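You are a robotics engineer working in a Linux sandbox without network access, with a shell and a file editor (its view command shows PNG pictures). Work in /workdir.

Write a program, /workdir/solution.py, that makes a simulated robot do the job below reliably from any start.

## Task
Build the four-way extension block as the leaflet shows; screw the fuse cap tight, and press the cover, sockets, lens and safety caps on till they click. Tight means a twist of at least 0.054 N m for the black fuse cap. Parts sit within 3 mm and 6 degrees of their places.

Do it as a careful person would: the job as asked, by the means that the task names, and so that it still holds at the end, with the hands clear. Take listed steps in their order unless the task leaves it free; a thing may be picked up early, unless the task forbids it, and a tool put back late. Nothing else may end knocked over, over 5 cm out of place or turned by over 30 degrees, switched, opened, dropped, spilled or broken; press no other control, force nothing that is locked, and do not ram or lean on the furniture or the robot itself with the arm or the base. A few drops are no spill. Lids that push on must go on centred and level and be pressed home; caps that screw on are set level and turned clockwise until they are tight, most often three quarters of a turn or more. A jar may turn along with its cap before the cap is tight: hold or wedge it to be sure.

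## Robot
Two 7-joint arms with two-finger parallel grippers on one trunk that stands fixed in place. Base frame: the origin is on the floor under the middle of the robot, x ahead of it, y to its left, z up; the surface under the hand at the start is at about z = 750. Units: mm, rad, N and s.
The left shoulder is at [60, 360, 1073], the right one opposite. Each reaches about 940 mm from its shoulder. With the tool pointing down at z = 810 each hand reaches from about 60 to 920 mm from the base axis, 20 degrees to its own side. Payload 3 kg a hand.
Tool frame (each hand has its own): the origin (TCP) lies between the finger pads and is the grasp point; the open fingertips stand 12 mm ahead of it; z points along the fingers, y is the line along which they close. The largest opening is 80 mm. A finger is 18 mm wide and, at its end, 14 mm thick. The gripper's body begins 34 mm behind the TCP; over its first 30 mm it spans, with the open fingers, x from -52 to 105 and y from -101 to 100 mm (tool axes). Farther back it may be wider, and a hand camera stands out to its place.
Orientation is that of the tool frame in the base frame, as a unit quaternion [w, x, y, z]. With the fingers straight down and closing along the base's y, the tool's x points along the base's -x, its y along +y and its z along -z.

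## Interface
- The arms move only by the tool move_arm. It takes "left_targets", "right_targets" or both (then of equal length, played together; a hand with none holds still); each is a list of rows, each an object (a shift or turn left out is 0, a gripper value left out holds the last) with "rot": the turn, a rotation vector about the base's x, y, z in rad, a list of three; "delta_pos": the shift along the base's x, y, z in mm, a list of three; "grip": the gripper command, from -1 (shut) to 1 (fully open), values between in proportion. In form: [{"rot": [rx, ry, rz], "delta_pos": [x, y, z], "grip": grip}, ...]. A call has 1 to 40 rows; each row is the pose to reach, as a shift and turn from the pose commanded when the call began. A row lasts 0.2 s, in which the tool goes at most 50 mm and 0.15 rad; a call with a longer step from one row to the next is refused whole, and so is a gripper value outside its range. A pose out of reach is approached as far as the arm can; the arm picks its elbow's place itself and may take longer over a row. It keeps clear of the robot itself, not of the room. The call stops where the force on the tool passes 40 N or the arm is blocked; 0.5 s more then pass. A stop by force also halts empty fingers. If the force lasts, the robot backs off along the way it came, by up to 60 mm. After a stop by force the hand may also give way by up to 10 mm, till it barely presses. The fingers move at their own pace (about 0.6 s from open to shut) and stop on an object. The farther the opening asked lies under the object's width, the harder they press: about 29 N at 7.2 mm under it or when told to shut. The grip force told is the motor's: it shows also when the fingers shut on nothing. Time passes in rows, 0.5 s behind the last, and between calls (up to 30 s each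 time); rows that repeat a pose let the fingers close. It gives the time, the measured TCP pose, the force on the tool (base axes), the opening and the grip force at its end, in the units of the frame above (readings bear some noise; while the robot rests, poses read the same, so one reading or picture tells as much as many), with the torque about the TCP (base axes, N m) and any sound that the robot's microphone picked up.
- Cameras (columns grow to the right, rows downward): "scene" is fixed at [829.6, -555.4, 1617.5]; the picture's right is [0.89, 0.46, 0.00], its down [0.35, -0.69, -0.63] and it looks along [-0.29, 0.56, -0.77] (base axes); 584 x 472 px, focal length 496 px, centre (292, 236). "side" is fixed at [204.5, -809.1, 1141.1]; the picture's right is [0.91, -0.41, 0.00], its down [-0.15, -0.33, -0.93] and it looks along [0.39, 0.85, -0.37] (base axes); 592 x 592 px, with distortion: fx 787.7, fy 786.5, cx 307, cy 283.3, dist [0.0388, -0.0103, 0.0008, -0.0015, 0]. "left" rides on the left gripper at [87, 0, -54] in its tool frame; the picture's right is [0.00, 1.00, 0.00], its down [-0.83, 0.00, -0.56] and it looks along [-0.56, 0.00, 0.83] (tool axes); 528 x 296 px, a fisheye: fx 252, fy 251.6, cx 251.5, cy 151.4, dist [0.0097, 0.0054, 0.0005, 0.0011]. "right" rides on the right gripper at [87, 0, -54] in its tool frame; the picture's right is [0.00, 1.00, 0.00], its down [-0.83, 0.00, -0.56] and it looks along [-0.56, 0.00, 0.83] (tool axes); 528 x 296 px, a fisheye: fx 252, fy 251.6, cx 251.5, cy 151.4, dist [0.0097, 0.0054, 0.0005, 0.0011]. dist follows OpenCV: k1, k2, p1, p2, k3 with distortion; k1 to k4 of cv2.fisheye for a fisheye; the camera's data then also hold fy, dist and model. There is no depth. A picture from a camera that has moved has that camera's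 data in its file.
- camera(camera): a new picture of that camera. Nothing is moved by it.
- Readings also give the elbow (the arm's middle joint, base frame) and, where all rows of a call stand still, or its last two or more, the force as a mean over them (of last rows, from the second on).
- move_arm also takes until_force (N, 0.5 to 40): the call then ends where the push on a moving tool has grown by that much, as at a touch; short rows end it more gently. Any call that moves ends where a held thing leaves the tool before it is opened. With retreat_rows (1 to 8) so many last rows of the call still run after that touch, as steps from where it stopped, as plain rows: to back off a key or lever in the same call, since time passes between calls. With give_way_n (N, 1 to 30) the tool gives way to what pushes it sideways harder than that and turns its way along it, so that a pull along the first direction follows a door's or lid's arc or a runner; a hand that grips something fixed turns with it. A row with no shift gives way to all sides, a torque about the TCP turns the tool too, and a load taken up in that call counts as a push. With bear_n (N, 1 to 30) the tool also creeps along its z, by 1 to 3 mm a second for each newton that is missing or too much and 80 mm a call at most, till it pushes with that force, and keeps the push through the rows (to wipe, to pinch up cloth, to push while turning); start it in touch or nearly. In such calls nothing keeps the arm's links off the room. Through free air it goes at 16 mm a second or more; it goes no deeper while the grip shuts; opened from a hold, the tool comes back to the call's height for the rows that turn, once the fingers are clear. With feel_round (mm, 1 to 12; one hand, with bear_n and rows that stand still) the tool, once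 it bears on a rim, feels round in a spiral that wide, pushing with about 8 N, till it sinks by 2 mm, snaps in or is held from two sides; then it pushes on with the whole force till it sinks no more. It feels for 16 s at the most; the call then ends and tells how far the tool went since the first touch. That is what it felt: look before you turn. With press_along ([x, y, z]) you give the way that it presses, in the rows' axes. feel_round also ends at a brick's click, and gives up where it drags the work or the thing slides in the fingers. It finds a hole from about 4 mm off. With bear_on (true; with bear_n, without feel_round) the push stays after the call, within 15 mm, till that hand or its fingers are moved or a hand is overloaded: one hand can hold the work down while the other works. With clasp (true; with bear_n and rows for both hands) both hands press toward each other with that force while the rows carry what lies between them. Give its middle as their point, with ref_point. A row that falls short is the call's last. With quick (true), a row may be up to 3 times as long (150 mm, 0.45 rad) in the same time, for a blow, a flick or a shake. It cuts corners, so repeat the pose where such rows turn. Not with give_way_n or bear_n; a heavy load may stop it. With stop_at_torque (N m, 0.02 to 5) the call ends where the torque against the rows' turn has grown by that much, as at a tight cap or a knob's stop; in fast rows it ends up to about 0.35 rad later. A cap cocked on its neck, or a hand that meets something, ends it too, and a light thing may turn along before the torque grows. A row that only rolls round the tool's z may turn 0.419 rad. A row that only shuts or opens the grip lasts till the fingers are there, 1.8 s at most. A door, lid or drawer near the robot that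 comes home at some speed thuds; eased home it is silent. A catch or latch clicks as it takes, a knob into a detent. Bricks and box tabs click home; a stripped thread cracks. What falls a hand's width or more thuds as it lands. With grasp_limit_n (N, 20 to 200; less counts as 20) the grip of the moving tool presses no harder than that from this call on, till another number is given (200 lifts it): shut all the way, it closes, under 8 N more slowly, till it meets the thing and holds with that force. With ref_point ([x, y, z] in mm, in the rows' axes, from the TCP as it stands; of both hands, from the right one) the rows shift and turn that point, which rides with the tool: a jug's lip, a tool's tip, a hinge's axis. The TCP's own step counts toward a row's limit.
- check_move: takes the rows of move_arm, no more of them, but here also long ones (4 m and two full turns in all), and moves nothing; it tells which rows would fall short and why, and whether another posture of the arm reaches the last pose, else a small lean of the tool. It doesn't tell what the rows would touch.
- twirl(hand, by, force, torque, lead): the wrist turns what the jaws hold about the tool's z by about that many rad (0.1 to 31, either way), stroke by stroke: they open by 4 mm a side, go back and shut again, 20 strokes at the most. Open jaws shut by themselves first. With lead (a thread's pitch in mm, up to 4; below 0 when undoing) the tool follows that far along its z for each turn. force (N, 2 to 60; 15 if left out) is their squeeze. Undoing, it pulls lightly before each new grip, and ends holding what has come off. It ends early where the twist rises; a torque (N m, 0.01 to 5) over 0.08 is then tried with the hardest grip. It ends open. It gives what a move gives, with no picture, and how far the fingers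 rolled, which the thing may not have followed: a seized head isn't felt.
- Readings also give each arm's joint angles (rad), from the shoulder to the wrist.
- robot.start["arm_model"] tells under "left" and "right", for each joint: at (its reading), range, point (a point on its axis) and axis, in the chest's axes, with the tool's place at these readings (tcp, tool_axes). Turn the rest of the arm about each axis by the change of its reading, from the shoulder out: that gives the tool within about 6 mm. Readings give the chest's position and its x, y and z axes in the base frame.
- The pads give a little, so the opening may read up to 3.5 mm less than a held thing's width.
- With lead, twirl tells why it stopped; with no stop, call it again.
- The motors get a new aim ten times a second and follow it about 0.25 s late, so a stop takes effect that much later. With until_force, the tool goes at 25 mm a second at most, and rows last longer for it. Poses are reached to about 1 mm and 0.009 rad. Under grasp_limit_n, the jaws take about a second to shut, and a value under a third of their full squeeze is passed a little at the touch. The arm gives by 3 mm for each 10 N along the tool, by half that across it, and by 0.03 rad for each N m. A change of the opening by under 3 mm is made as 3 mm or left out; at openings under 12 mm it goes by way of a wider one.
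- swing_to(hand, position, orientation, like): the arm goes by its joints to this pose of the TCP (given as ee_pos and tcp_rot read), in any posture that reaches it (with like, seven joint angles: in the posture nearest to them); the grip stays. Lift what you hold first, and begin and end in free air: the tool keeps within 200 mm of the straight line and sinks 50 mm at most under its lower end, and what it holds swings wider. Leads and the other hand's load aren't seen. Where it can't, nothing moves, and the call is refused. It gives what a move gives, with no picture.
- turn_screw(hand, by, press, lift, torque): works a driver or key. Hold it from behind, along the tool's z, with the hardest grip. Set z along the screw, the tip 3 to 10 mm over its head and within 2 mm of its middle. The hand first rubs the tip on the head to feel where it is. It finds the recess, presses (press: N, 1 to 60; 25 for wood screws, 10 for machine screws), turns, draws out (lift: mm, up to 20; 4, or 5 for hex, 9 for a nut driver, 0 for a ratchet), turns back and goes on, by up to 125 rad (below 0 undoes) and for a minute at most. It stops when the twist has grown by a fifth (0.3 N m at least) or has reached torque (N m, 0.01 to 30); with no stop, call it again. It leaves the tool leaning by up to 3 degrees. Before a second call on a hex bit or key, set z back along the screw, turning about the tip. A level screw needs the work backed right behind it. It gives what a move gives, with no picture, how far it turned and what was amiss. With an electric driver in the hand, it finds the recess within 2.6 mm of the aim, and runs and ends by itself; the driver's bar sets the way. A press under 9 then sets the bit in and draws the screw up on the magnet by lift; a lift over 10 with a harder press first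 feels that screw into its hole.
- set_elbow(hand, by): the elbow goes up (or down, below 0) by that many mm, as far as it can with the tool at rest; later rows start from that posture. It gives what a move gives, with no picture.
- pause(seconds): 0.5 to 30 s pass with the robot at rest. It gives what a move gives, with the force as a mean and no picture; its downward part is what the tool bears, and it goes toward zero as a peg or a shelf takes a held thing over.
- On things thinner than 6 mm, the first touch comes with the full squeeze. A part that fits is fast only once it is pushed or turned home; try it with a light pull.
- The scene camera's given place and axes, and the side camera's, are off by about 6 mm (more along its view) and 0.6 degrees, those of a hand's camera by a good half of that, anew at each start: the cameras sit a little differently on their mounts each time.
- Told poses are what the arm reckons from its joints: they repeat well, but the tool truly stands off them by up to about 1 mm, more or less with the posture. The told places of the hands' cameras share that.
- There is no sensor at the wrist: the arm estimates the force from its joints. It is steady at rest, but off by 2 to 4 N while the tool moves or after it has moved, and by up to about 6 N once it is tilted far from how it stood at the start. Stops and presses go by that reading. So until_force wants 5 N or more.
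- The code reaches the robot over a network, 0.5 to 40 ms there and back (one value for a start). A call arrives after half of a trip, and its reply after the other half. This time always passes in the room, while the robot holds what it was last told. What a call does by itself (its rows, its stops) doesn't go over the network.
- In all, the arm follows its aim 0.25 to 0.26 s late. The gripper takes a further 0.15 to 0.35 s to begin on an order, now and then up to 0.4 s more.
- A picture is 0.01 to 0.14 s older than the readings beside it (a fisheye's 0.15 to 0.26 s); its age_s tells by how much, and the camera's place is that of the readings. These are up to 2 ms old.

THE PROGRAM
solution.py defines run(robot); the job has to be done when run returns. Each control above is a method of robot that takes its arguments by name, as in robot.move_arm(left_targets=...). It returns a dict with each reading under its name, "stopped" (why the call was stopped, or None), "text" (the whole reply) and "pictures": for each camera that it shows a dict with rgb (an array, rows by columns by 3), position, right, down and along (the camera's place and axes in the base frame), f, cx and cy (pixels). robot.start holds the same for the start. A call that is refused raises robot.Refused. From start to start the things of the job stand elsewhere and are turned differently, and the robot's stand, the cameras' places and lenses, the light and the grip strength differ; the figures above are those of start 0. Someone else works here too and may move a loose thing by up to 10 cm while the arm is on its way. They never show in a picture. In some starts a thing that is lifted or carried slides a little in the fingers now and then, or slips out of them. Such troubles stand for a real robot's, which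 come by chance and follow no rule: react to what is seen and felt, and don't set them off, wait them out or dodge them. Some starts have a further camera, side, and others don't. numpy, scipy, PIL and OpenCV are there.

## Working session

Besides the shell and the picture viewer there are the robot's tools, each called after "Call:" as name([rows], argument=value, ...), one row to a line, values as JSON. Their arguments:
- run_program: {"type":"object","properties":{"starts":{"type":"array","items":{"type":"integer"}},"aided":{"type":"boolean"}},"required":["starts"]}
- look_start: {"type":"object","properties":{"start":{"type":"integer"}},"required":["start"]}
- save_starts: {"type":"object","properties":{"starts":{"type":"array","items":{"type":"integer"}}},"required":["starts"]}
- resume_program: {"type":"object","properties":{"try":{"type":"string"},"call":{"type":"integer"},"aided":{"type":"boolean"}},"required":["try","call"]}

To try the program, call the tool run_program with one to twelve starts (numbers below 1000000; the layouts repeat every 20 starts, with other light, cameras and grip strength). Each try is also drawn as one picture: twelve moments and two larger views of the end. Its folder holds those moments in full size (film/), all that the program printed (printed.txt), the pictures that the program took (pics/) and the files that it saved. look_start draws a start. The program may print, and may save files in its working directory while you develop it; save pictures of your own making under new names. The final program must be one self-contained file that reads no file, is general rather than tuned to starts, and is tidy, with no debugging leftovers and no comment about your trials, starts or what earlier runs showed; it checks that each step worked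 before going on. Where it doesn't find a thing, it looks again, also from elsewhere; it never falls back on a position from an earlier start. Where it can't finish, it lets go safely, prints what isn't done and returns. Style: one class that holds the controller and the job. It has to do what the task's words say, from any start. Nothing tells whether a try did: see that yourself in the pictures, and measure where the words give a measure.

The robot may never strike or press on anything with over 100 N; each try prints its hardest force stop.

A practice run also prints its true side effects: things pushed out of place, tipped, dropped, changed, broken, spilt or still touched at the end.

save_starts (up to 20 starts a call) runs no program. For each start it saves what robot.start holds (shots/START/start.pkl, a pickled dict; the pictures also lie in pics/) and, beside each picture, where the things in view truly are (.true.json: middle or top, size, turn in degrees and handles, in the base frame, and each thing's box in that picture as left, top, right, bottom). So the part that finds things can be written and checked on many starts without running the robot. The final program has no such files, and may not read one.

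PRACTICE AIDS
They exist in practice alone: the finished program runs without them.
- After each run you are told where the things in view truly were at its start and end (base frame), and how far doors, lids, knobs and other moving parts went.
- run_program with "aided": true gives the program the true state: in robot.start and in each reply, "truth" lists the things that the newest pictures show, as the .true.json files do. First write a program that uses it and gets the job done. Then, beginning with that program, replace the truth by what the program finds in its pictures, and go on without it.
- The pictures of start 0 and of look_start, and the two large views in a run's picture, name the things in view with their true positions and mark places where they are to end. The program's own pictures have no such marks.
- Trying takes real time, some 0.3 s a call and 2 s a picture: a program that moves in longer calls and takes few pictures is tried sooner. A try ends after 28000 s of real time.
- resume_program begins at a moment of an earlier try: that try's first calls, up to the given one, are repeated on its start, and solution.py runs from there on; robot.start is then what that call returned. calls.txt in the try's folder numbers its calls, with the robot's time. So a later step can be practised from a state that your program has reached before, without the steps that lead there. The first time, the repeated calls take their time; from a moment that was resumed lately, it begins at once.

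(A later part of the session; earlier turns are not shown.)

```bash
cd /workdir; sed -n 1,520p solution.py
```

```text
"""Builds the four-way extension block in the order of its leaflet.

Every part is a small set of convex solids.  The hand cameras find a part by its colour and
measure its pose by fitting the solids' edges to the picture: on the table, in the fingers and
once more in its place.  Poses are 4 x 4 matrices; units are mm, rad, N and s.
"""
import contextlib
import itertools
from types import SimpleNamespace as Record

import cv2
import numpy as np
from scipy.spatial import ConvexHull
from scipy.spatial.transform import Rotation

DEG = np.pi / 180


# ---------------------------------------------------------------------------------- poses

def shift(x=0.0, y=0.0, z=0.0):
    pose = np.eye(4)
    pose[:3, 3] = x, y, z
    return pose


def spin(x=0.0, y=0.0, z=0.0):
    pose = np.eye(4)
    pose[:3, :3] = cv2.Rodrigues(np.array([x, y, z], float))[0]
    return pose


def inverse(pose):
    return np.linalg.inv(pose)


def carry(pose, points):
    return np.asarray(points, float) @ pose[:3, :3].T + pose[:3, 3]


def nudge(pose, step):
    """The pose shifted by step[:3] and turned by step[3:] about its origin, in the outer axes."""
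    moved = spin(*step[3:]) @ pose
    moved[:3, 3] = pose[:3, 3] + step[:3]
    return moved


def step_between(start, end):
    """The step for which nudge(start, step) is end."""
    turn = Rotation.from_matrix(end[:3, :3] @ start[:3, :3].T).as_rotvec()
    return np.r_[end[:3, 3] - start[:3, 3], turn]


def raised(pose, by):
    return shift(z=by) @ pose


def levelled(pose, z):
    return shift(*pose[:2, 3], z) @ spin(z=np.arctan2(pose[1, 0], pose[0, 0]))


def straight(start, end, stride=40.0):
    """Poses from start (left out) to end, in steps that a row can make."""
    step = step_between(start, end)
    count = int(max(length(step[:3]) / stride, length(step[3:]) / 0.14)) + 1
    return [nudge(start, step * (n + 1) / count) for n in range(count)]


def wrapped(angle, around=0.0):
    return (angle - around + np.pi) % (2 * np.pi) - np.pi + around


def length(vectors):
    return np.linalg.norm(vectors, axis=-1)


def unit(vectors):
    return vectors / np.maximum(length(vectors), 1e-9)[..., None]


def dot(first, second):
    return (first * second).sum(-1)


# --------------------------------------------------------------------------------- shapes

def solid(colour, size, levels, at=(0, 0), radius=0.0):
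    """A convex solid over a rounded rectangle; a level is a height or a (height, inset) pair."""
    count = 1 if radius == 0 else 7 if radius > 4.5 else 4
    corners = []
    for level in levels:
        z, inset = level if isinstance(level, tuple) else (level, 0.0)
        bend = max(radius - inset, 0.0)
        for quarter, signs in enumerate(((1, 1), (-1, 1), (-1, -1), (1, -1))):
            middle = np.add(at, np.multiply(signs, np.divide(size, 2) - inset - bend))
            for angle in (quarter + np.linspace(0, 1, count)) * np.pi / 2:
                corners.append([*(middle + bend * np.array([np.cos(angle), np.sin(angle)])), z])
    return Record(colour=colour, hull=ConvexHull(np.array(corners)), round=2 * radius == max(size) and not any(at))


def disc(colour, diameter, levels, at=(0, 0)):
    return solid(colour, (diameter, diameter), levels, at, diameter / 2)


def inlay(z):
    """The levels of a marking or hole in a face at height z."""
    return z - 1.0, z + 0.02


def shape(*solids, pitch=2.0):
    """Solids with sample points on their edges and faces."""
    edges, faces, planes = [], [], []
    for item in solids:
        hull, colour = item.hull, COLOUR_NAMES.index(item.colour)
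        triangles, normals = hull.points[hull.simplices], hull.equations[:, :3]
        planes.append(np.unique(hull.equations.round(5) + 0.0, axis=0))
        for a, k in itertools.product(range(len(triangles)), range(3)):
            b = hull.neighbors[a, k]
            if b < a or normals[a] @ normals[b] > 0.9999:
                continue
            start, end = np.delete(triangles[a], k, axis=0)
            along, span = unit(end - start), length(end - start)
            inward = [np.cross(along, np.cross(triangles[f].mean(0) - start, along)) for f in (a, b)]
            count = max(1, round(span / pitch))
            edges += [np.r_[start + (end - start) * (i + 0.5) / count, along, normals[a], normals[b],
                            unit(inward[0]), unit(inward[1]), span / count / pitch, colour]
                      for i in range(count)]
        sides = triangles[:, 1:] - triangles[:, :1]
        area = np.cumsum(length(np.cross(sides[:, 0], sides[:, 1])) / 2)
        index = np.arange(max(4, int(area[-1] / (2 * pitch) ** 2))) + 0.5
        which = np.searchsorted(area, index / len(index) * area[-1])
        mix = index[:, None] * [0.7549, 0.5698] % 1
        mix = np.where(mix.sum(1, keepdims=True) > 1, 1 - mix, mix)
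        points = triangles[which, 0] + (mix[:, :, None] * sides[which]).sum(1)
        faces.append(np.c_[points, normals[which], np.full(len(index), colour)])
    edges, faces = np.array(edges), np.vstack(faces)
    body = Record(points=edges[:, :3], tangents=edges[:, 3:6], normals=edges[:, 6:12].reshape(-1, 2, 3),
                  inward=edges[:, 12:18].reshape(-1, 2, 3), weights=edges[:, 18],
                  colours=edges[:, 19].astype(int), planes=np.vstack(planes),
                  starts=np.cumsum([0] + [len(p) for p in planes[:-1]]),
                  corners=np.vstack([s.hull.points[s.hull.vertices] for s in solids]))
    body.low, body.high = body.corners.min(0), body.corners.max(0)
    body.span = body.high - body.low
    body.round = all(item.round for item in solids)
    body.faces = faces[gap_to(body, faces[:, :3] + 0.01 * faces[:, 3:6]) > 0]
    return body


def cloud(points):
    """A body of bare points, with no inside."""
    return Record(points=points, low=np.inf, high=-np.inf)


def gap_to(body, points):
    """How far points (in the body's frame) lie outside the body, at least; below 0 inside it."""
    heights = points @ body.planes[:, :3].T + body.planes[:, 3]
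    return np.maximum.reduceat(heights, body.starts, axis=1).min(1)


def collide(first, second):
    """Whether two bodies, each given as (body, pose), cut into each other."""
    for (body, pose), (other, other_pose) in ((first, second), (second, first)):
        points = carry(inverse(pose) @ other_pose, other.points)
        points = points[((points > body.low) & (points < body.high)).all(1)]
        if len(points) and gap_to(body, points).min() < 0:
            return True
    return False


def misfit(body, pose, other_pose):
    """How far the body's corners lie apart at two poses, at most."""
    return length(carry(pose, body.corners) - carry(other_pose, body.corners)).max()


def hidden(body, pose, points):
    """Which points the body hides from an eye at the origin."""
    back = inverse(pose)
    near = carry(back, points - 0.35 * unit(points))
    height = near @ body.planes[:, :3].T + body.planes[:, 3] + 0.03
    rate = (back[:3, 3] - near) @ body.planes[:, :3].T
    rate[np.abs(rate) < 1e-9] = 1e-9
    crossing = -height / rate
    enter = np.maximum.reduceat(np.where(rate < 0, crossing, 0), body.starts, axis=1)
    leave = np.minimum.reduceat(np.where(rate > 0, crossing, 1), body.starts, axis=1)
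    return (np.maximum(enter, 0) < np.minimum(leave, 1)).any(1)


# ------------------------------------------------------------------------------------ kit
# A part's frame has its origin under its middle, z up and y along the block, toward the inlet.

# A colour runs between two hues (log red/green, log blue/green), with some slack and a range of brightness.
COLOURS = {"white": ((-0.01, -0.04), (0.03, -0.08), 0.07, (40, 400)),
           "grey": ((-0.05, 0.01), (-0.03, 0.05), 0.05, (25, 145)),
           "black": ((-0.13, -0.08), (0.08, -0.07), 0.12, (0, 52)),
           "hole": ((-0.05, 0.02), (0.02, -0.05), 0.15, (0, 50)),
           "red": ((0.6, -0.09), (1.35, -0.36), 0.2, (12, 140)),
           "orange": ((0.46, -0.7), (0.57, -1.5), 0.09, (25, 170)),
           "yellow": ((0.14, -0.7), (0.22, -1.6), 0.07, (25, 220)),
           "wood": ((0.2, -0.3), (0.28, -0.43), 0.08, (12, 110)),
           "brass": ((0.13, -0.55), (0.27, -0.95), 0.15, (15, 250)),
           "brown": ((0.33, -0.31), (0.43, -0.42), 0.08, (10, 90)),
           "green": ((-0.45, -0.42), (-1.03, -0.78), 0.18, (12, 140)),
           "blue": ((-0.3, 0.35), (-0.68, 0.64), 0.18, (15, 160)),
           "steel": ((-0.11, -0.09), (0.03, -0.03), 0.08, (35, 240)),
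           "sand": ((-0.06, -0.13), (0.12, -0.22), 0.07, (35, 160)),
           "mat": ((-0.23, -0.08), (-0.19, -0.08), 0.045, (35, 140)),
           "sheen": ((-0.03, -0.02), (0.02, 0.01), 0.05, (45, 90)),
           "gleam": ((0.0, 0.0), (0.1, -0.5), 0.12, (190, 500)),
           "window": None}
GLARES = {"black": "sheen", "brass": "gleam"}
MAT_RGB = (70, 90, 82)
COLOUR_NAMES = list(COLOURS)
UNDERSIDE = -0.02, 1.0
WINDOWS = (-128, -28, -78, 22)
BROAD = 40
TABLE_Z = 750
BOARD_THICKNESS = 12
HOLDER_HEIGHT = 12
DOWN = np.diag([-1.0, 1.0, -1.0, 1.0])
MOUNT = shift(86.5, 0, -53.5) @ spin(y=-np.arctan2(87, 128)) @ spin(z=np.pi / 2)


def base_shape():
    solids = [solid("white", (58, 330), (0, 3), radius=7.5), solid("white", (44, 2.5), (0, 15.8), (0, -163.75)),
              solid("white", (32.1, 26.1), (2, 11.8), (0, 120)), solid("window", (28.5, 22.5), inlay(11.8), (0, 120)),
              solid("white", (33.8, 2), (2, 11.6), (0, 141.4)),
              disc("black", 14.3, (2, 32.7), (0, 64)), disc("hole", 8.6, inlay(32.7), (0, 64))]
    for side in (1, -1):
        solids += [solid("white", (2.5, 316), (0, 15.8), (side * 27.75, 0)),
                   solid("white", (7.4, 2.5), (0, 15.8), (side * 18.3, 163.75)),
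                   solid("white", (2.2, 21), (2, 11.6), (side * 15.8, 152)),
                   solid("white", (44, 3), (2, 10.8), (0, side * 97.15 - 53))]
        solids += [solid("white", (5.4, 4), (2, 11.3), (x, side * 88.25 - 53)) for x in (7.5, -7.5)]
    return shape(*solids, pitch=3)


def cover_shape():
    return shape(solid("white", (58, 330), (0, 15), radius=7.5), solid("window", (27.2, 21.1), inlay(15), (0, 120)),
                 disc("window", 7.6, inlay(15), (0, 92)), disc("window", 15.7, inlay(15), (0, 64)),
                 *[solid("window", (43, 37), inlay(15), (0, y)) for y in WINDOWS], pitch=3)


def mark(colour, point, size, hole=False):
    """What gives a part away in a picture: a blob of a colour, or a hole in that colour."""
    return Record(colour=colour, point=np.array(point, float), size=size, hole=hole)


def grips(across, width, floor, at=(0, 0), cost=0.0, sideways=(), tilts=range(-21, 50, 7), exact=True):
    """Ways to pinch a part across its x or y with the fingertips no lower than floor: the tool's pose in
    the part's frame at several tilts and shifts sideways.  A grip that is not exact only fetches the part."""
    return [Record(frame=shift(*at, floor) @ spin(z=(across == "x") * np.pi / 2 + flip)
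                   @ shift(side, 0, 12 * np.cos(tilt) + 9.5 * abs(np.sin(tilt))) @ spin(y=tilt) @ DOWN,
                   width=width, aside=abs(side), exact=exact and abs(side) < 7,
                   cost=cost + abs(side) / 10 + (tilt / 0.35) ** 2 * (1 + (tilt < 0)))
            for flip in (0, np.pi) for side in (0, *sideways, *np.negative(sideways)) for tilt in np.radians(tilts)]


def holds(across, width, depth, frame=spin(y=np.pi)):
    """Ways to pinch a fallen part that leave its top free: so deep past the origin of a frame, against its z."""
    return [Record(frame=frame @ grip.frame, width=width, cost=grip.aside / 10)
            for grip in grips(across, width, -depth, sideways=(3.2, 6.4, 9.6), tilts=range(-90, 91, 15))]


def endwise(body, turns):
    """Ways to pinch a part that lies on its side from end to end."""
    frames = [shift(z=body.span[2] / 2) @ spin(z=n * np.pi / 2) @ spin(y=np.pi / 2) for n in range(max(4 // turns, 1))]
    return [hold for frame in frames for hold in holds("x", body.span[2], body.span[:2].min() / 2 - 1, frame)]


def sidelong(pinches):
    """Ways to pinch a part that lies on its side at the places where it is gripped when it stands."""
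    return [Record(frame=grip.frame @ shift(z=3) @ spin(y=side * tilt) @ shift(z=-back), width=grip.width,
                   cost=back / 10)
            for grip in pinches if grip.frame[2, 2] < -0.999 and not grip.aside
            for side in (1, -1) for tilt in np.radians(range(60, 121, 15)) for back in (0, 3.2, 6.4, 9.6)]


def stance(body, sign, tilt=(0, 0), height=0.0):
    """A way in which a loose part shows: its shape, its mark and its pose over the ground."""
    rest = spin(*np.radians(tilt))
    return Record(body=body, mark=sign, rest=raised(rest, height - carry(rest, body.corners)[:, 2].min()))


def part(name, body, sign, turns=1, travel=9, slack=1.5, clicks=False, pinches=(), perch=None, housed=(),
         tippy=False, falls=(), fallen_sign=None, fallen_pinches=(), fetches=(), twins=()):
    """A kind of part.  It looks the same at so many turns about z, and nearly so when moved by one of twins.
    It sinks by travel into its place (less slack under a light push), and may wait in a holder: perch above
    the mat, or in the stances housed.  After a fall it may lie tilted about x and y by the degrees in falls."""
    if body.span.max() < BROAD:
        fetches = [*fetches, *endwise(body, turns), *sidelong(pinches)]
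    return Record(name=name, body=body, turns=turns, travel=travel, slack=slack, clicks=clicks, tippy=tippy,
                  grips=sorted(pinches, key=lambda grip: grip.cost), holds=fallen_pinches, twins=twins,
                  fetches=fetches, slender=body.span[1] > 10 * body.span[0],
                  stances=housed or [stance(body, sign, height=z) for z in (perch, 0) if z is not None],
                  falls=[stance(body, fallen_sign if fallen_sign and length(tilt) > 30 else sign, tilt)
                         for tilt in falls])


def like_poses(kind, pose):
    return [pose @ spin(z=2 * np.pi * n / kind.turns) for n in range(kind.turns)]


def rail(colour, y):
    body = shape(solid(colour, (9.5, 15.7), (0, 19.3), (0, y)), solid("brass", (6, 190), (0, 3)),
                 *[solid("brass", (4.1, 8.2), (2, 11.5), (0, clip)) for clip in (-75, -25, 25, 75)])
    strip = [hold for place in {-50, 0, 50} - {y} for side in (1, -1)
             for hold in holds("x", 3, 2.5, shift(0, place, 1.5) @ spin(y=side * np.pi / 2))]
    return part(colour + " rail", body, mark(colour, (0, y, 14), 14), turns=1 if y else 2,
                pinches=grips("y", 16, 12.5, (0, y)), perch=6, falls=[(7, 0), (-7, 0), (0, 90), (0, -90)],
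                fallen_sign=mark(colour, (0, y, 10), 16), fallen_pinches=strip)


ROUND = 24
FUSE_SOLIDS = disc("steel", 6.2, (0, 6.5)), disc("sand", 5.7, (6.5, 25.5)), disc("steel", 6.2, (25.5, 32))
BASE = part("base", base_shape(), mark("black", (0, 64, 22), 17))
INLET = part(
    "inlet", shape(solid("black", (28, 20), (0, 22.6)), solid("window", (20.6, 2), (5, 17.2), (0, 9.02)),
                   *[disc("brass", 3.2, (21, 23.4), (x, -5)) for x in (-8, 0, 8)], pitch=1.5),
    mark("black", (0, 0, 3), 26), travel=13, slack=2, pinches=grips("x", 28, 14.3) + grips("y", 20, 11, cost=0.5),
    falls=[(90, 0), (-90, 0), (0, 90), (0, -90), (180, 0)], fallen_sign=mark("black", (0, 0, 11), 26),
    fallen_pinches=holds("x", 28, 11.5) + holds("y", 20, 11.5))
SWITCH = part(
    "switch", shape(solid("black", (25.2, 18.3), (0, 30)), solid("red", (19.9, 14), (30, (34, 0.25)), radius=2),
                    pitch=1.5),
    mark("red", (0, 0, 33), 18), turns=2, slack=3, pinches=grips("x", 26, 16) + grips("y", 20, 24, cost=1.5),
    falls=[(90, 0), (0, 90), (180, 0)], fallen_sign=mark("black", (0, 0, 15), 28),
    fallen_pinches=holds("x", 26, 13) + holds("y", 20, 13))
BROWN, GREEN, BLUE = rail("brown", 50), rail("green", 0), rail("blue", -50)
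COVER = part(
    "cover", cover_shape(), mark("white", (0, 64, 15), 16, hole=True), slack=2.5, clicks=True,
    pinches=grips("x", 58, 3, sideways=(50,)) + grips("y", 13, 9, (0, -3), cost=1)
    + [grip for y, bar in ((-53, 13), (-103, 13), (-155.75, 18.5), (147.75, 34.5))
       for grip in grips("y", bar, 5, (0, y), cost=abs(y) / 20, exact=False)],
    falls=[(7, 0), *[(0, side * lean) for lean in (15, 30, 45) for side in (1, -1)]],
    twins=[shift(y=50), shift(y=-50), *[shift(y=y) @ spin(z=np.pi) for y in (-56, -106, -156)]])
FUSE = part(
    "fuse", shape(*FUSE_SOLIDS, pitch=1), mark("sand", (0, 0, 20), 8), ROUND, travel=19, slack=5,
    pinches=grips("y", 6, 22), tippy=True, falls=[(0, 0), (90, 0)], fallen_pinches=holds("y", 6, 17),
    housed=[stance(shape(*FUSE_SOLIDS, disc("wood", 17, (0, 13)), pitch=1.5), mark("wood", (0, 0, 8), 17))])
FUSE_CAP = part(
    "fuse cap", shape(disc("black", 20.4, ((0, 0.7), 3, 13.5, (17, 0.7))), disc("hole", 8.5, UNDERSIDE), pitch=1.5),
    mark("black", (0, 0, 6), 21), ROUND, travel=13, slack=8.5, pinches=grips("y", 21, 5),
    falls=[(90, 0), (180, 0)], fallen_sign=mark("black", (0, 0, 10), 21), fallen_pinches=holds("y", 21, 12))
LENS = part(
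    "lens", shape(disc("orange", 6.8, ((0, 1.7), 3, 6)), disc("orange", 12.7, (5.6, 12.8, (16, 1.1), (17.8, 2.9))),
                  pitch=1),
    mark("orange", (0, 0, 13), 13), ROUND, travel=6, slack=2.8, clicks=True, perch=6,
    pinches=grips("x", 13, 9, sideways=(4,)), tippy=True, falls=[(55, 0), (90, 0), (180, 0)],
    fallen_sign=mark("orange", (0, 0, 11), 13), fallen_pinches=holds("y", 6, 4.8))
SOCKET = part(
    "socket", shape(solid("grey", (40.6, 34.6), ((0, 0.4), 1, 6.5)),
                    solid("grey", (47.9, 41.9), ((5.9, 0.7), 6.6, 13.4, (14, 0.6)), radius=4),
                    disc("window", 37.8, (13, 14.005)),
                    *[disc("hole", 5.8, face, (x, 0)) for x in (-9.5, 9.5) for face in (inlay(14), UNDERSIDE)],
                    pitch=1.5),
    mark("grey", (9.5, 0, 14), 6, hole=True), turns=2, travel=6, slack=2.4, clicks=True,
    pinches=grips("x", 48, 7.5, sideways=(7, 13)) + grips("y", 42, 7.5, sideways=(8, 16)),
    falls=[(25, 0), (0, 25), (180, 0), (155, 0), (0, 155)], fallen_sign=mark("grey", (9.5, 0, 0), 6, hole=True),
    fallen_pinches=holds("x", 48, 12.5) + holds("y", 42, 12.5))
SAFETY_CAP = part(
    "safety cap", shape(disc("yellow", 33, (9.6, 12.3)),
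                        solid("yellow", (24, 11.8), (12, 21.3, (22.3, 0.9)), radius=1.5),
                        *[disc("yellow", 4.2, ((0, 0.6), 2, 10), (x, 0)) for x in (-9.5, 9.5)], pitch=1.5),
    mark("yellow", (0, 0, 15), 30), turns=2, travel=10, slack=6, clicks=True, perch=3,
    pinches=grips("y", 11.5, 15) + grips("x", 24, 15, cost=1.5), tippy=True,
    falls=[(34, 0), (134, 0), (180, 0)], fallen_sign=mark("yellow", (0, 0, 12), 30),
    fallen_pinches=holds("x", 23.5, 8.5),
    fetches=[hold for n in range(4) for hold in holds("x", 33, 17, spin(z=n * np.pi / 4) @ spin(y=np.pi))])

LEAFLET = [(INLET, shift(0, 153, 3)), (SWITCH, shift(0, 120, 3)),
           (BROWN, shift(-15, -53, 3)), (GREEN, shift(0, -53, 3)), (BLUE, shift(15, -53, 3)),
           (COVER, shift(0, 0, 16)), (FUSE, shift(0, 64, 14)), (FUSE_CAP, shift(0, 64, 33.3)), (LENS, shift(0, 92, 25)),
           *[(SOCKET, shift(0, y, 25)) for y in WINDOWS], *[(SAFETY_CAP, shift(0, y, 29)) for y in (-78, -128)]]
# The height of the block's top at each step.
DECKS = [16] * 6 + [31] * 7 + [39] * 3

FINGER = shape(solid("black", (20, 16), (-9, 11), (0, 7)), solid("white", (23, 24), (-45, -7), (0, 16)), pitch=5)
FINGER_ROOM = shape(solid("black", (20, 18), (-9, 12), (0, 9.5)), solid("white", (24, 30), (-45, -9), (0, 17)))
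OPEN_PADS = shape(*[solid("black", (18.95, 8.86), (-5.2, 8.9), (0, y)) for y in (-44.43, 44.43)], pitch=1)
OPEN_PADS.weights *= np.abs(OPEN_PADS.points[:, 1]) > 42
PALM = shape(solid("white", (72, 210), (-110, -29)), solid("black", (30, 50), (-100, -44), (-42, 0)),
             solid("black", (56, 42), (-105, -41), (97, 0)), disc("white", 110, (-260, -105)), pitch=5)
BOARD = shape(solid("mat", (335, 900), (-BOARD_THICKNESS, 0), (57.5, 0)), solid("wood", (82, 354), (0, 6)), pitch=6)
# Out of bounds for the hand: the table, the leaflet's stand and the room beside the board.
SURROUNDINGS = shape(solid("white", (1200, 1400), (-100, -BOARD_THICKNESS)),
                     *[solid("white", (300, 490), (-BOARD_THICKNESS, z), (380 + 0.55 * z, 0))
                       for z in range(30, 331, 50)],
                     *[solid("white", (1200, 200), (-BOARD_THICKNESS, 500), (0, y)) for y in (-660, 660)], pitch=40)


def hand_bodies(tool, width):
    """The room that the hand needs to close on a width, or to let go of it, as (body, pose)."""
    return [(PALM, tool), *[(FINGER_ROOM, tool @ spin(z=turn) @ shift(y=width / 2)) for turn in (0, np.pi)]]


# --------------------------------------------------------------------------------- vision

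CLEAR, FAINT = 0.3, 0.15
FLAT = (4, 4, 0.01, 1e-4, 1e-4, 0.15)
FREE = (5, 5, 5, 0.15, 0.15, 0.15)
ASKEW = (5, 5, 5, 0.3, 0.3, 0.3)
WIDE = (7, 5, 4, 3, 2, 2)


def view_of(picture):
    """A picture made ready for measuring, with its camera where the picture tells."""
    eye = shift(*picture["position"])
    eye[:3, :3] = Rotation.from_matrix(np.c_[picture["right"], picture["down"], picture["along"]]).as_matrix()
    image = cv2.GaussianBlur(picture["rgb"].astype(np.float32), (0, 0), 0.6)
    valid = np.zeros(image.shape[:2], np.float32)
    valid[4:-4, 4:-4] = 1
    if picture.get("model") == "fisheye":
        rows, columns = np.indices(valid.shape)
        valid[np.hypot(columns - picture["cx"], rows - picture["cy"]) > 1.06 * picture["f"]] = 0
    return Record(lens=picture, eye=eye, image=image, valid=valid, gain=np.ones(3), screens=[])


def white_balance(view):
    """The gains that give the green mat in a view its known colour."""
    values = view.image[view.valid > 0]
    green = values[(values[:, 1] > 1.04 * values[:, ::2].max(1)) & (values[:, 1] > 30)]
    return np.divide(MAT_RGB, np.median(green, 0)) if len(green) > 500 else np.ones(3)


def project(lens, points):
    """Pixels of points given in the camera's frame."""
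    k = lens.get("dist", np.zeros(5))
    across, depth = points[..., :2], points[..., 2:]
    if lens.get("model") == "fisheye":
        radius = np.maximum(length(across), 1e-9)[..., None]
        angle = np.arctan2(radius, depth)
        square = angle ** 2
        flat = across / radius * angle * (1 + square * (k[0] + square * (k[1] + square * (k[2] + square * k[3]))))
    else:
        x, y = np.moveaxis(np.clip(across / np.maximum(depth, 1e-3), -1.5, 1.5), -1, 0)
        square = x * x + y * y
        gain = 1 + square * (k[0] + square * (k[1] + square * k[4]))
        flat = np.stack([x * gain + 2 * k[2] * x * y + k[3] * (square + 2 * x * x),
                         y * gain + 2 * k[3] * x * y + k[2] * (square + 2 * y * y)], -1)
    return flat * (lens["f"], lens.get("fy", lens["f"])) + (lens["cx"], lens["cy"])


def pixels_at(image, pixels):
    """The image's values at pixels of any leading shape; 0 outside it."""
    flat = np.asarray(pixels, np.float32).reshape(-1, 2)
    padded = np.pad(flat, ((0, 1024 - len(flat) % 1024), (0, 0))).reshape(-1, 1024, 2)
    values = cv2.remap(image, padded, None, cv2.INTER_LINEAR).reshape(-1, *image.shape[2:])
    return values[:len(flat)].reshape(pixels.shape[:-1] + image.shape[2:])


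def in_sight(view, points, screens):
    """Which points (camera frame) lie in the picture, with no screen (body, pose) before them."""
    pixels = project(view.lens, points)
    seen = (points[..., 2] > 0) & (pixels_at(view.valid, pixels) > 0.99)
    for body, pose in screens:
        if seen.any():
            seen[seen] = ~hidden(body, pose, points[seen])
    return seen


def visible_edges(view, body, pose, screens=()):
    """The edge samples that the view shows of a body at a pose in the camera's frame."""
    points = carry(pose, body.points)
    normals = body.normals @ pose[:3, :3].T
    facing = -dot(normals, unit(points)[:, None])
    outline = (facing[:, 0] > 0) != (facing[:, 1] > 0)
    crease = (facing > 0.12).all(1) & (dot(normals[:, 0], normals[:, 1]) < 0.6)
    index = np.flatnonzero(outline | crease)
    index = index[in_sight(view, points[index], [(body, pose), *screens])]
    points, outline = points[index], outline[index]
    face = np.where(outline, facing[index].argmax(1), (normals[index] @ view.eye[2, :3]).argmax(1))
    pixels = project(view.lens, points)
    along = project(view.lens, points + 0.1 * body.tangents[index] @ pose[:3, :3].T) - pixels
    inward = np.where(outline[:, None], -unit(body.normals[index].sum(1)), 0) * 0.2 + body.inward[index, face]
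    inward = project(view.lens, points + 0.1 * inward @ pose[:3, :3].T) - pixels
    across = unit(along[:, ::-1] * (1, -1))
    across *= np.where(dot(across, inward) > 0, -1, 1)[:, None]
    weights = body.weights[index] * np.minimum(length(along) / 0.15, 1) * np.where(outline, 1, 0.5)
    return Record(index=index, points=body.points[index], pixels=pixels, across=across, weights=weights,
                  outline=outline, colours=body.colours[index])


def edge_strength(edges, outward, level):
    """How well colour steps (outward, on a mean level) suit their edges: white is the brighter
    side of its edges, a hole the darker one, and black the darker side of its outline."""
    names = np.array(COLOUR_NAMES)[edges.colours]
    sign = 1.0 * ((names == "hole") | (names == "window") | (names == "black") & edges.outline) - (names == "white")
    size = length(outward) / (level + 25)
    return np.where(sign[:, None] * outward.sum(-1) >= 0, size, 0)


def match_edges(view, edges, reach):
    """For each edge sample, the offset across it of the best step in the picture, and its strength."""
    offsets = np.arange(-reach - 1.5, reach + 1.6, 0.5)
    sideways = edges.across[:, ::-1] * (1, -1)
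    spots = edges.pixels[:, None] + offsets[:, None] * edges.across[:, None]
    profile = np.mean([pixels_at(view.image, spots + s * sideways[:, None]) for s in (-1.2, 0, 1.2)], 0)
    outward = profile[:, 4:] - profile[:, :-4] + profile[:, 3:-1] - profile[:, 1:-3]
    strength = edge_strength(edges, outward, profile.mean((1, 2))[:, None])
    before, middle, after = strength[:, :-2], strength[:, 1:-1], strength[:, 2:]
    peaks = np.where((middle >= before) & (middle > after), middle, 0)
    best = (np.sqrt(peaks) * np.exp(-0.7 * (offsets[3:-3] / reach) ** 2)).argmax(1)
    pick = np.arange(len(best)), best
    bend = np.minimum(before[pick] - 2 * middle[pick] + after[pick], -1e-6)
    fine = np.clip(0.25 * (before[pick] - after[pick]) / bend, -0.25, 0.25)
    return offsets[3:-3][best] + fine, peaks[pick]


def fit_edges(sights, place, spread, reaches=(4, 3, 2, 2)):
    """Finds the unknowns, expected within spread of 0, that lay bodies' edges on the pictures.

    sights lists (view, body, screens); place(unknowns) gives each body's pose in its camera."""
    spread = np.asarray(spread, float)
    scaled = np.zeros(len(spread))
    for reach in reaches:
        poses = place(scaled * spread)
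        trials = [place((scaled + 1e-3 * axis) * spread) for axis in np.eye(len(spread))]
        slopes, misses, weights, trusts = [], [], [], []
        for n, (view, body, screens) in enumerate(sights):
            edges = visible_edges(view, body, poses[n], screens)
```

```bash
cd /workdir; ls runs | tail -30; ls runs/039_start2001; cat runs/039_start2001/printed.txt; head -30 runs/039_start2001/calls.txt; ls dev src
```

```text
033_start159
034_start148
035_start148
036_start148
037_start143
038_start160
038_start162
038_start164
038_start166
038_start167
038_start168
038_start169
038_start170
038_start171
038_start172
038_start174
038_start175
039_start2001
039_start2003
039_start2005
039_start2008
039_start2013
039_start2016
039_start2017
039_start2018
039_start2019
039_start2020
039_start2027
039_start2034
040_start2008
calls.txt
film
film.png
pics
printed.txt
solution.py
The extension block is built.
1 1.0 s move_arm
2 1.8 s swing_to
3 3.5 s swing_to
4 5.7 s move_arm
5 7.7 s swing_to
6 8.7 s pause
7 8.7 s camera
8 23.8 s move_arm
9 24.8 s pause
10 24.8 s camera
11 26.8 s move_arm
12 27.9 s pause
13 27.9 s camera
14 30.8 s move_arm
15 31.8 s swing_to
16 32.9 s pause
17 32.9 s camera
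18 36.0 s move_arm
19 38.5 s move_arm
20 39.5 s swing_to
21 40.4 s move_arm
22 41.4 s swing_to
23 42.4 s pause
24 42.4 s camera
25 45.5 s move_arm
26 46.4 s swing_to
27 47.3 s move_arm
28 48.3 s swing_to
29 49.3 s pause
30 49.3 s camera
dev:
bench.py
bias.py
build.sh
cam.py
cols.pkl
drops.py
e1.py
e2.py
e3.py
e_.py
ed.py
ev.py
ex.py
exp_head.py
exp_mech.py
f.sh
final.sh
fp.py
fp2.py
fx.py
fz.py
g.pkl
geo.py
geofit.py
gf.py
ik.py
insp.py
joint.py
joint2.py
lf.py
lib.py
lib2.py
lib3.py
lk.py
mont.py
mounts.pkl
mv.py
names.py
parts0.py
q.py
r2008.py
samp.py
sc.py
sh.py
summ.py
t1.py
t2.py
t3.py
t4.py
t5.py
t6.py
t7.py
t8.py
t9.py
tail.py
th.py
tplan.py
x1.py
x2.py
x3.py

src:
a_geom.py
b_kit.py
c_vision.py
d_job.py
```

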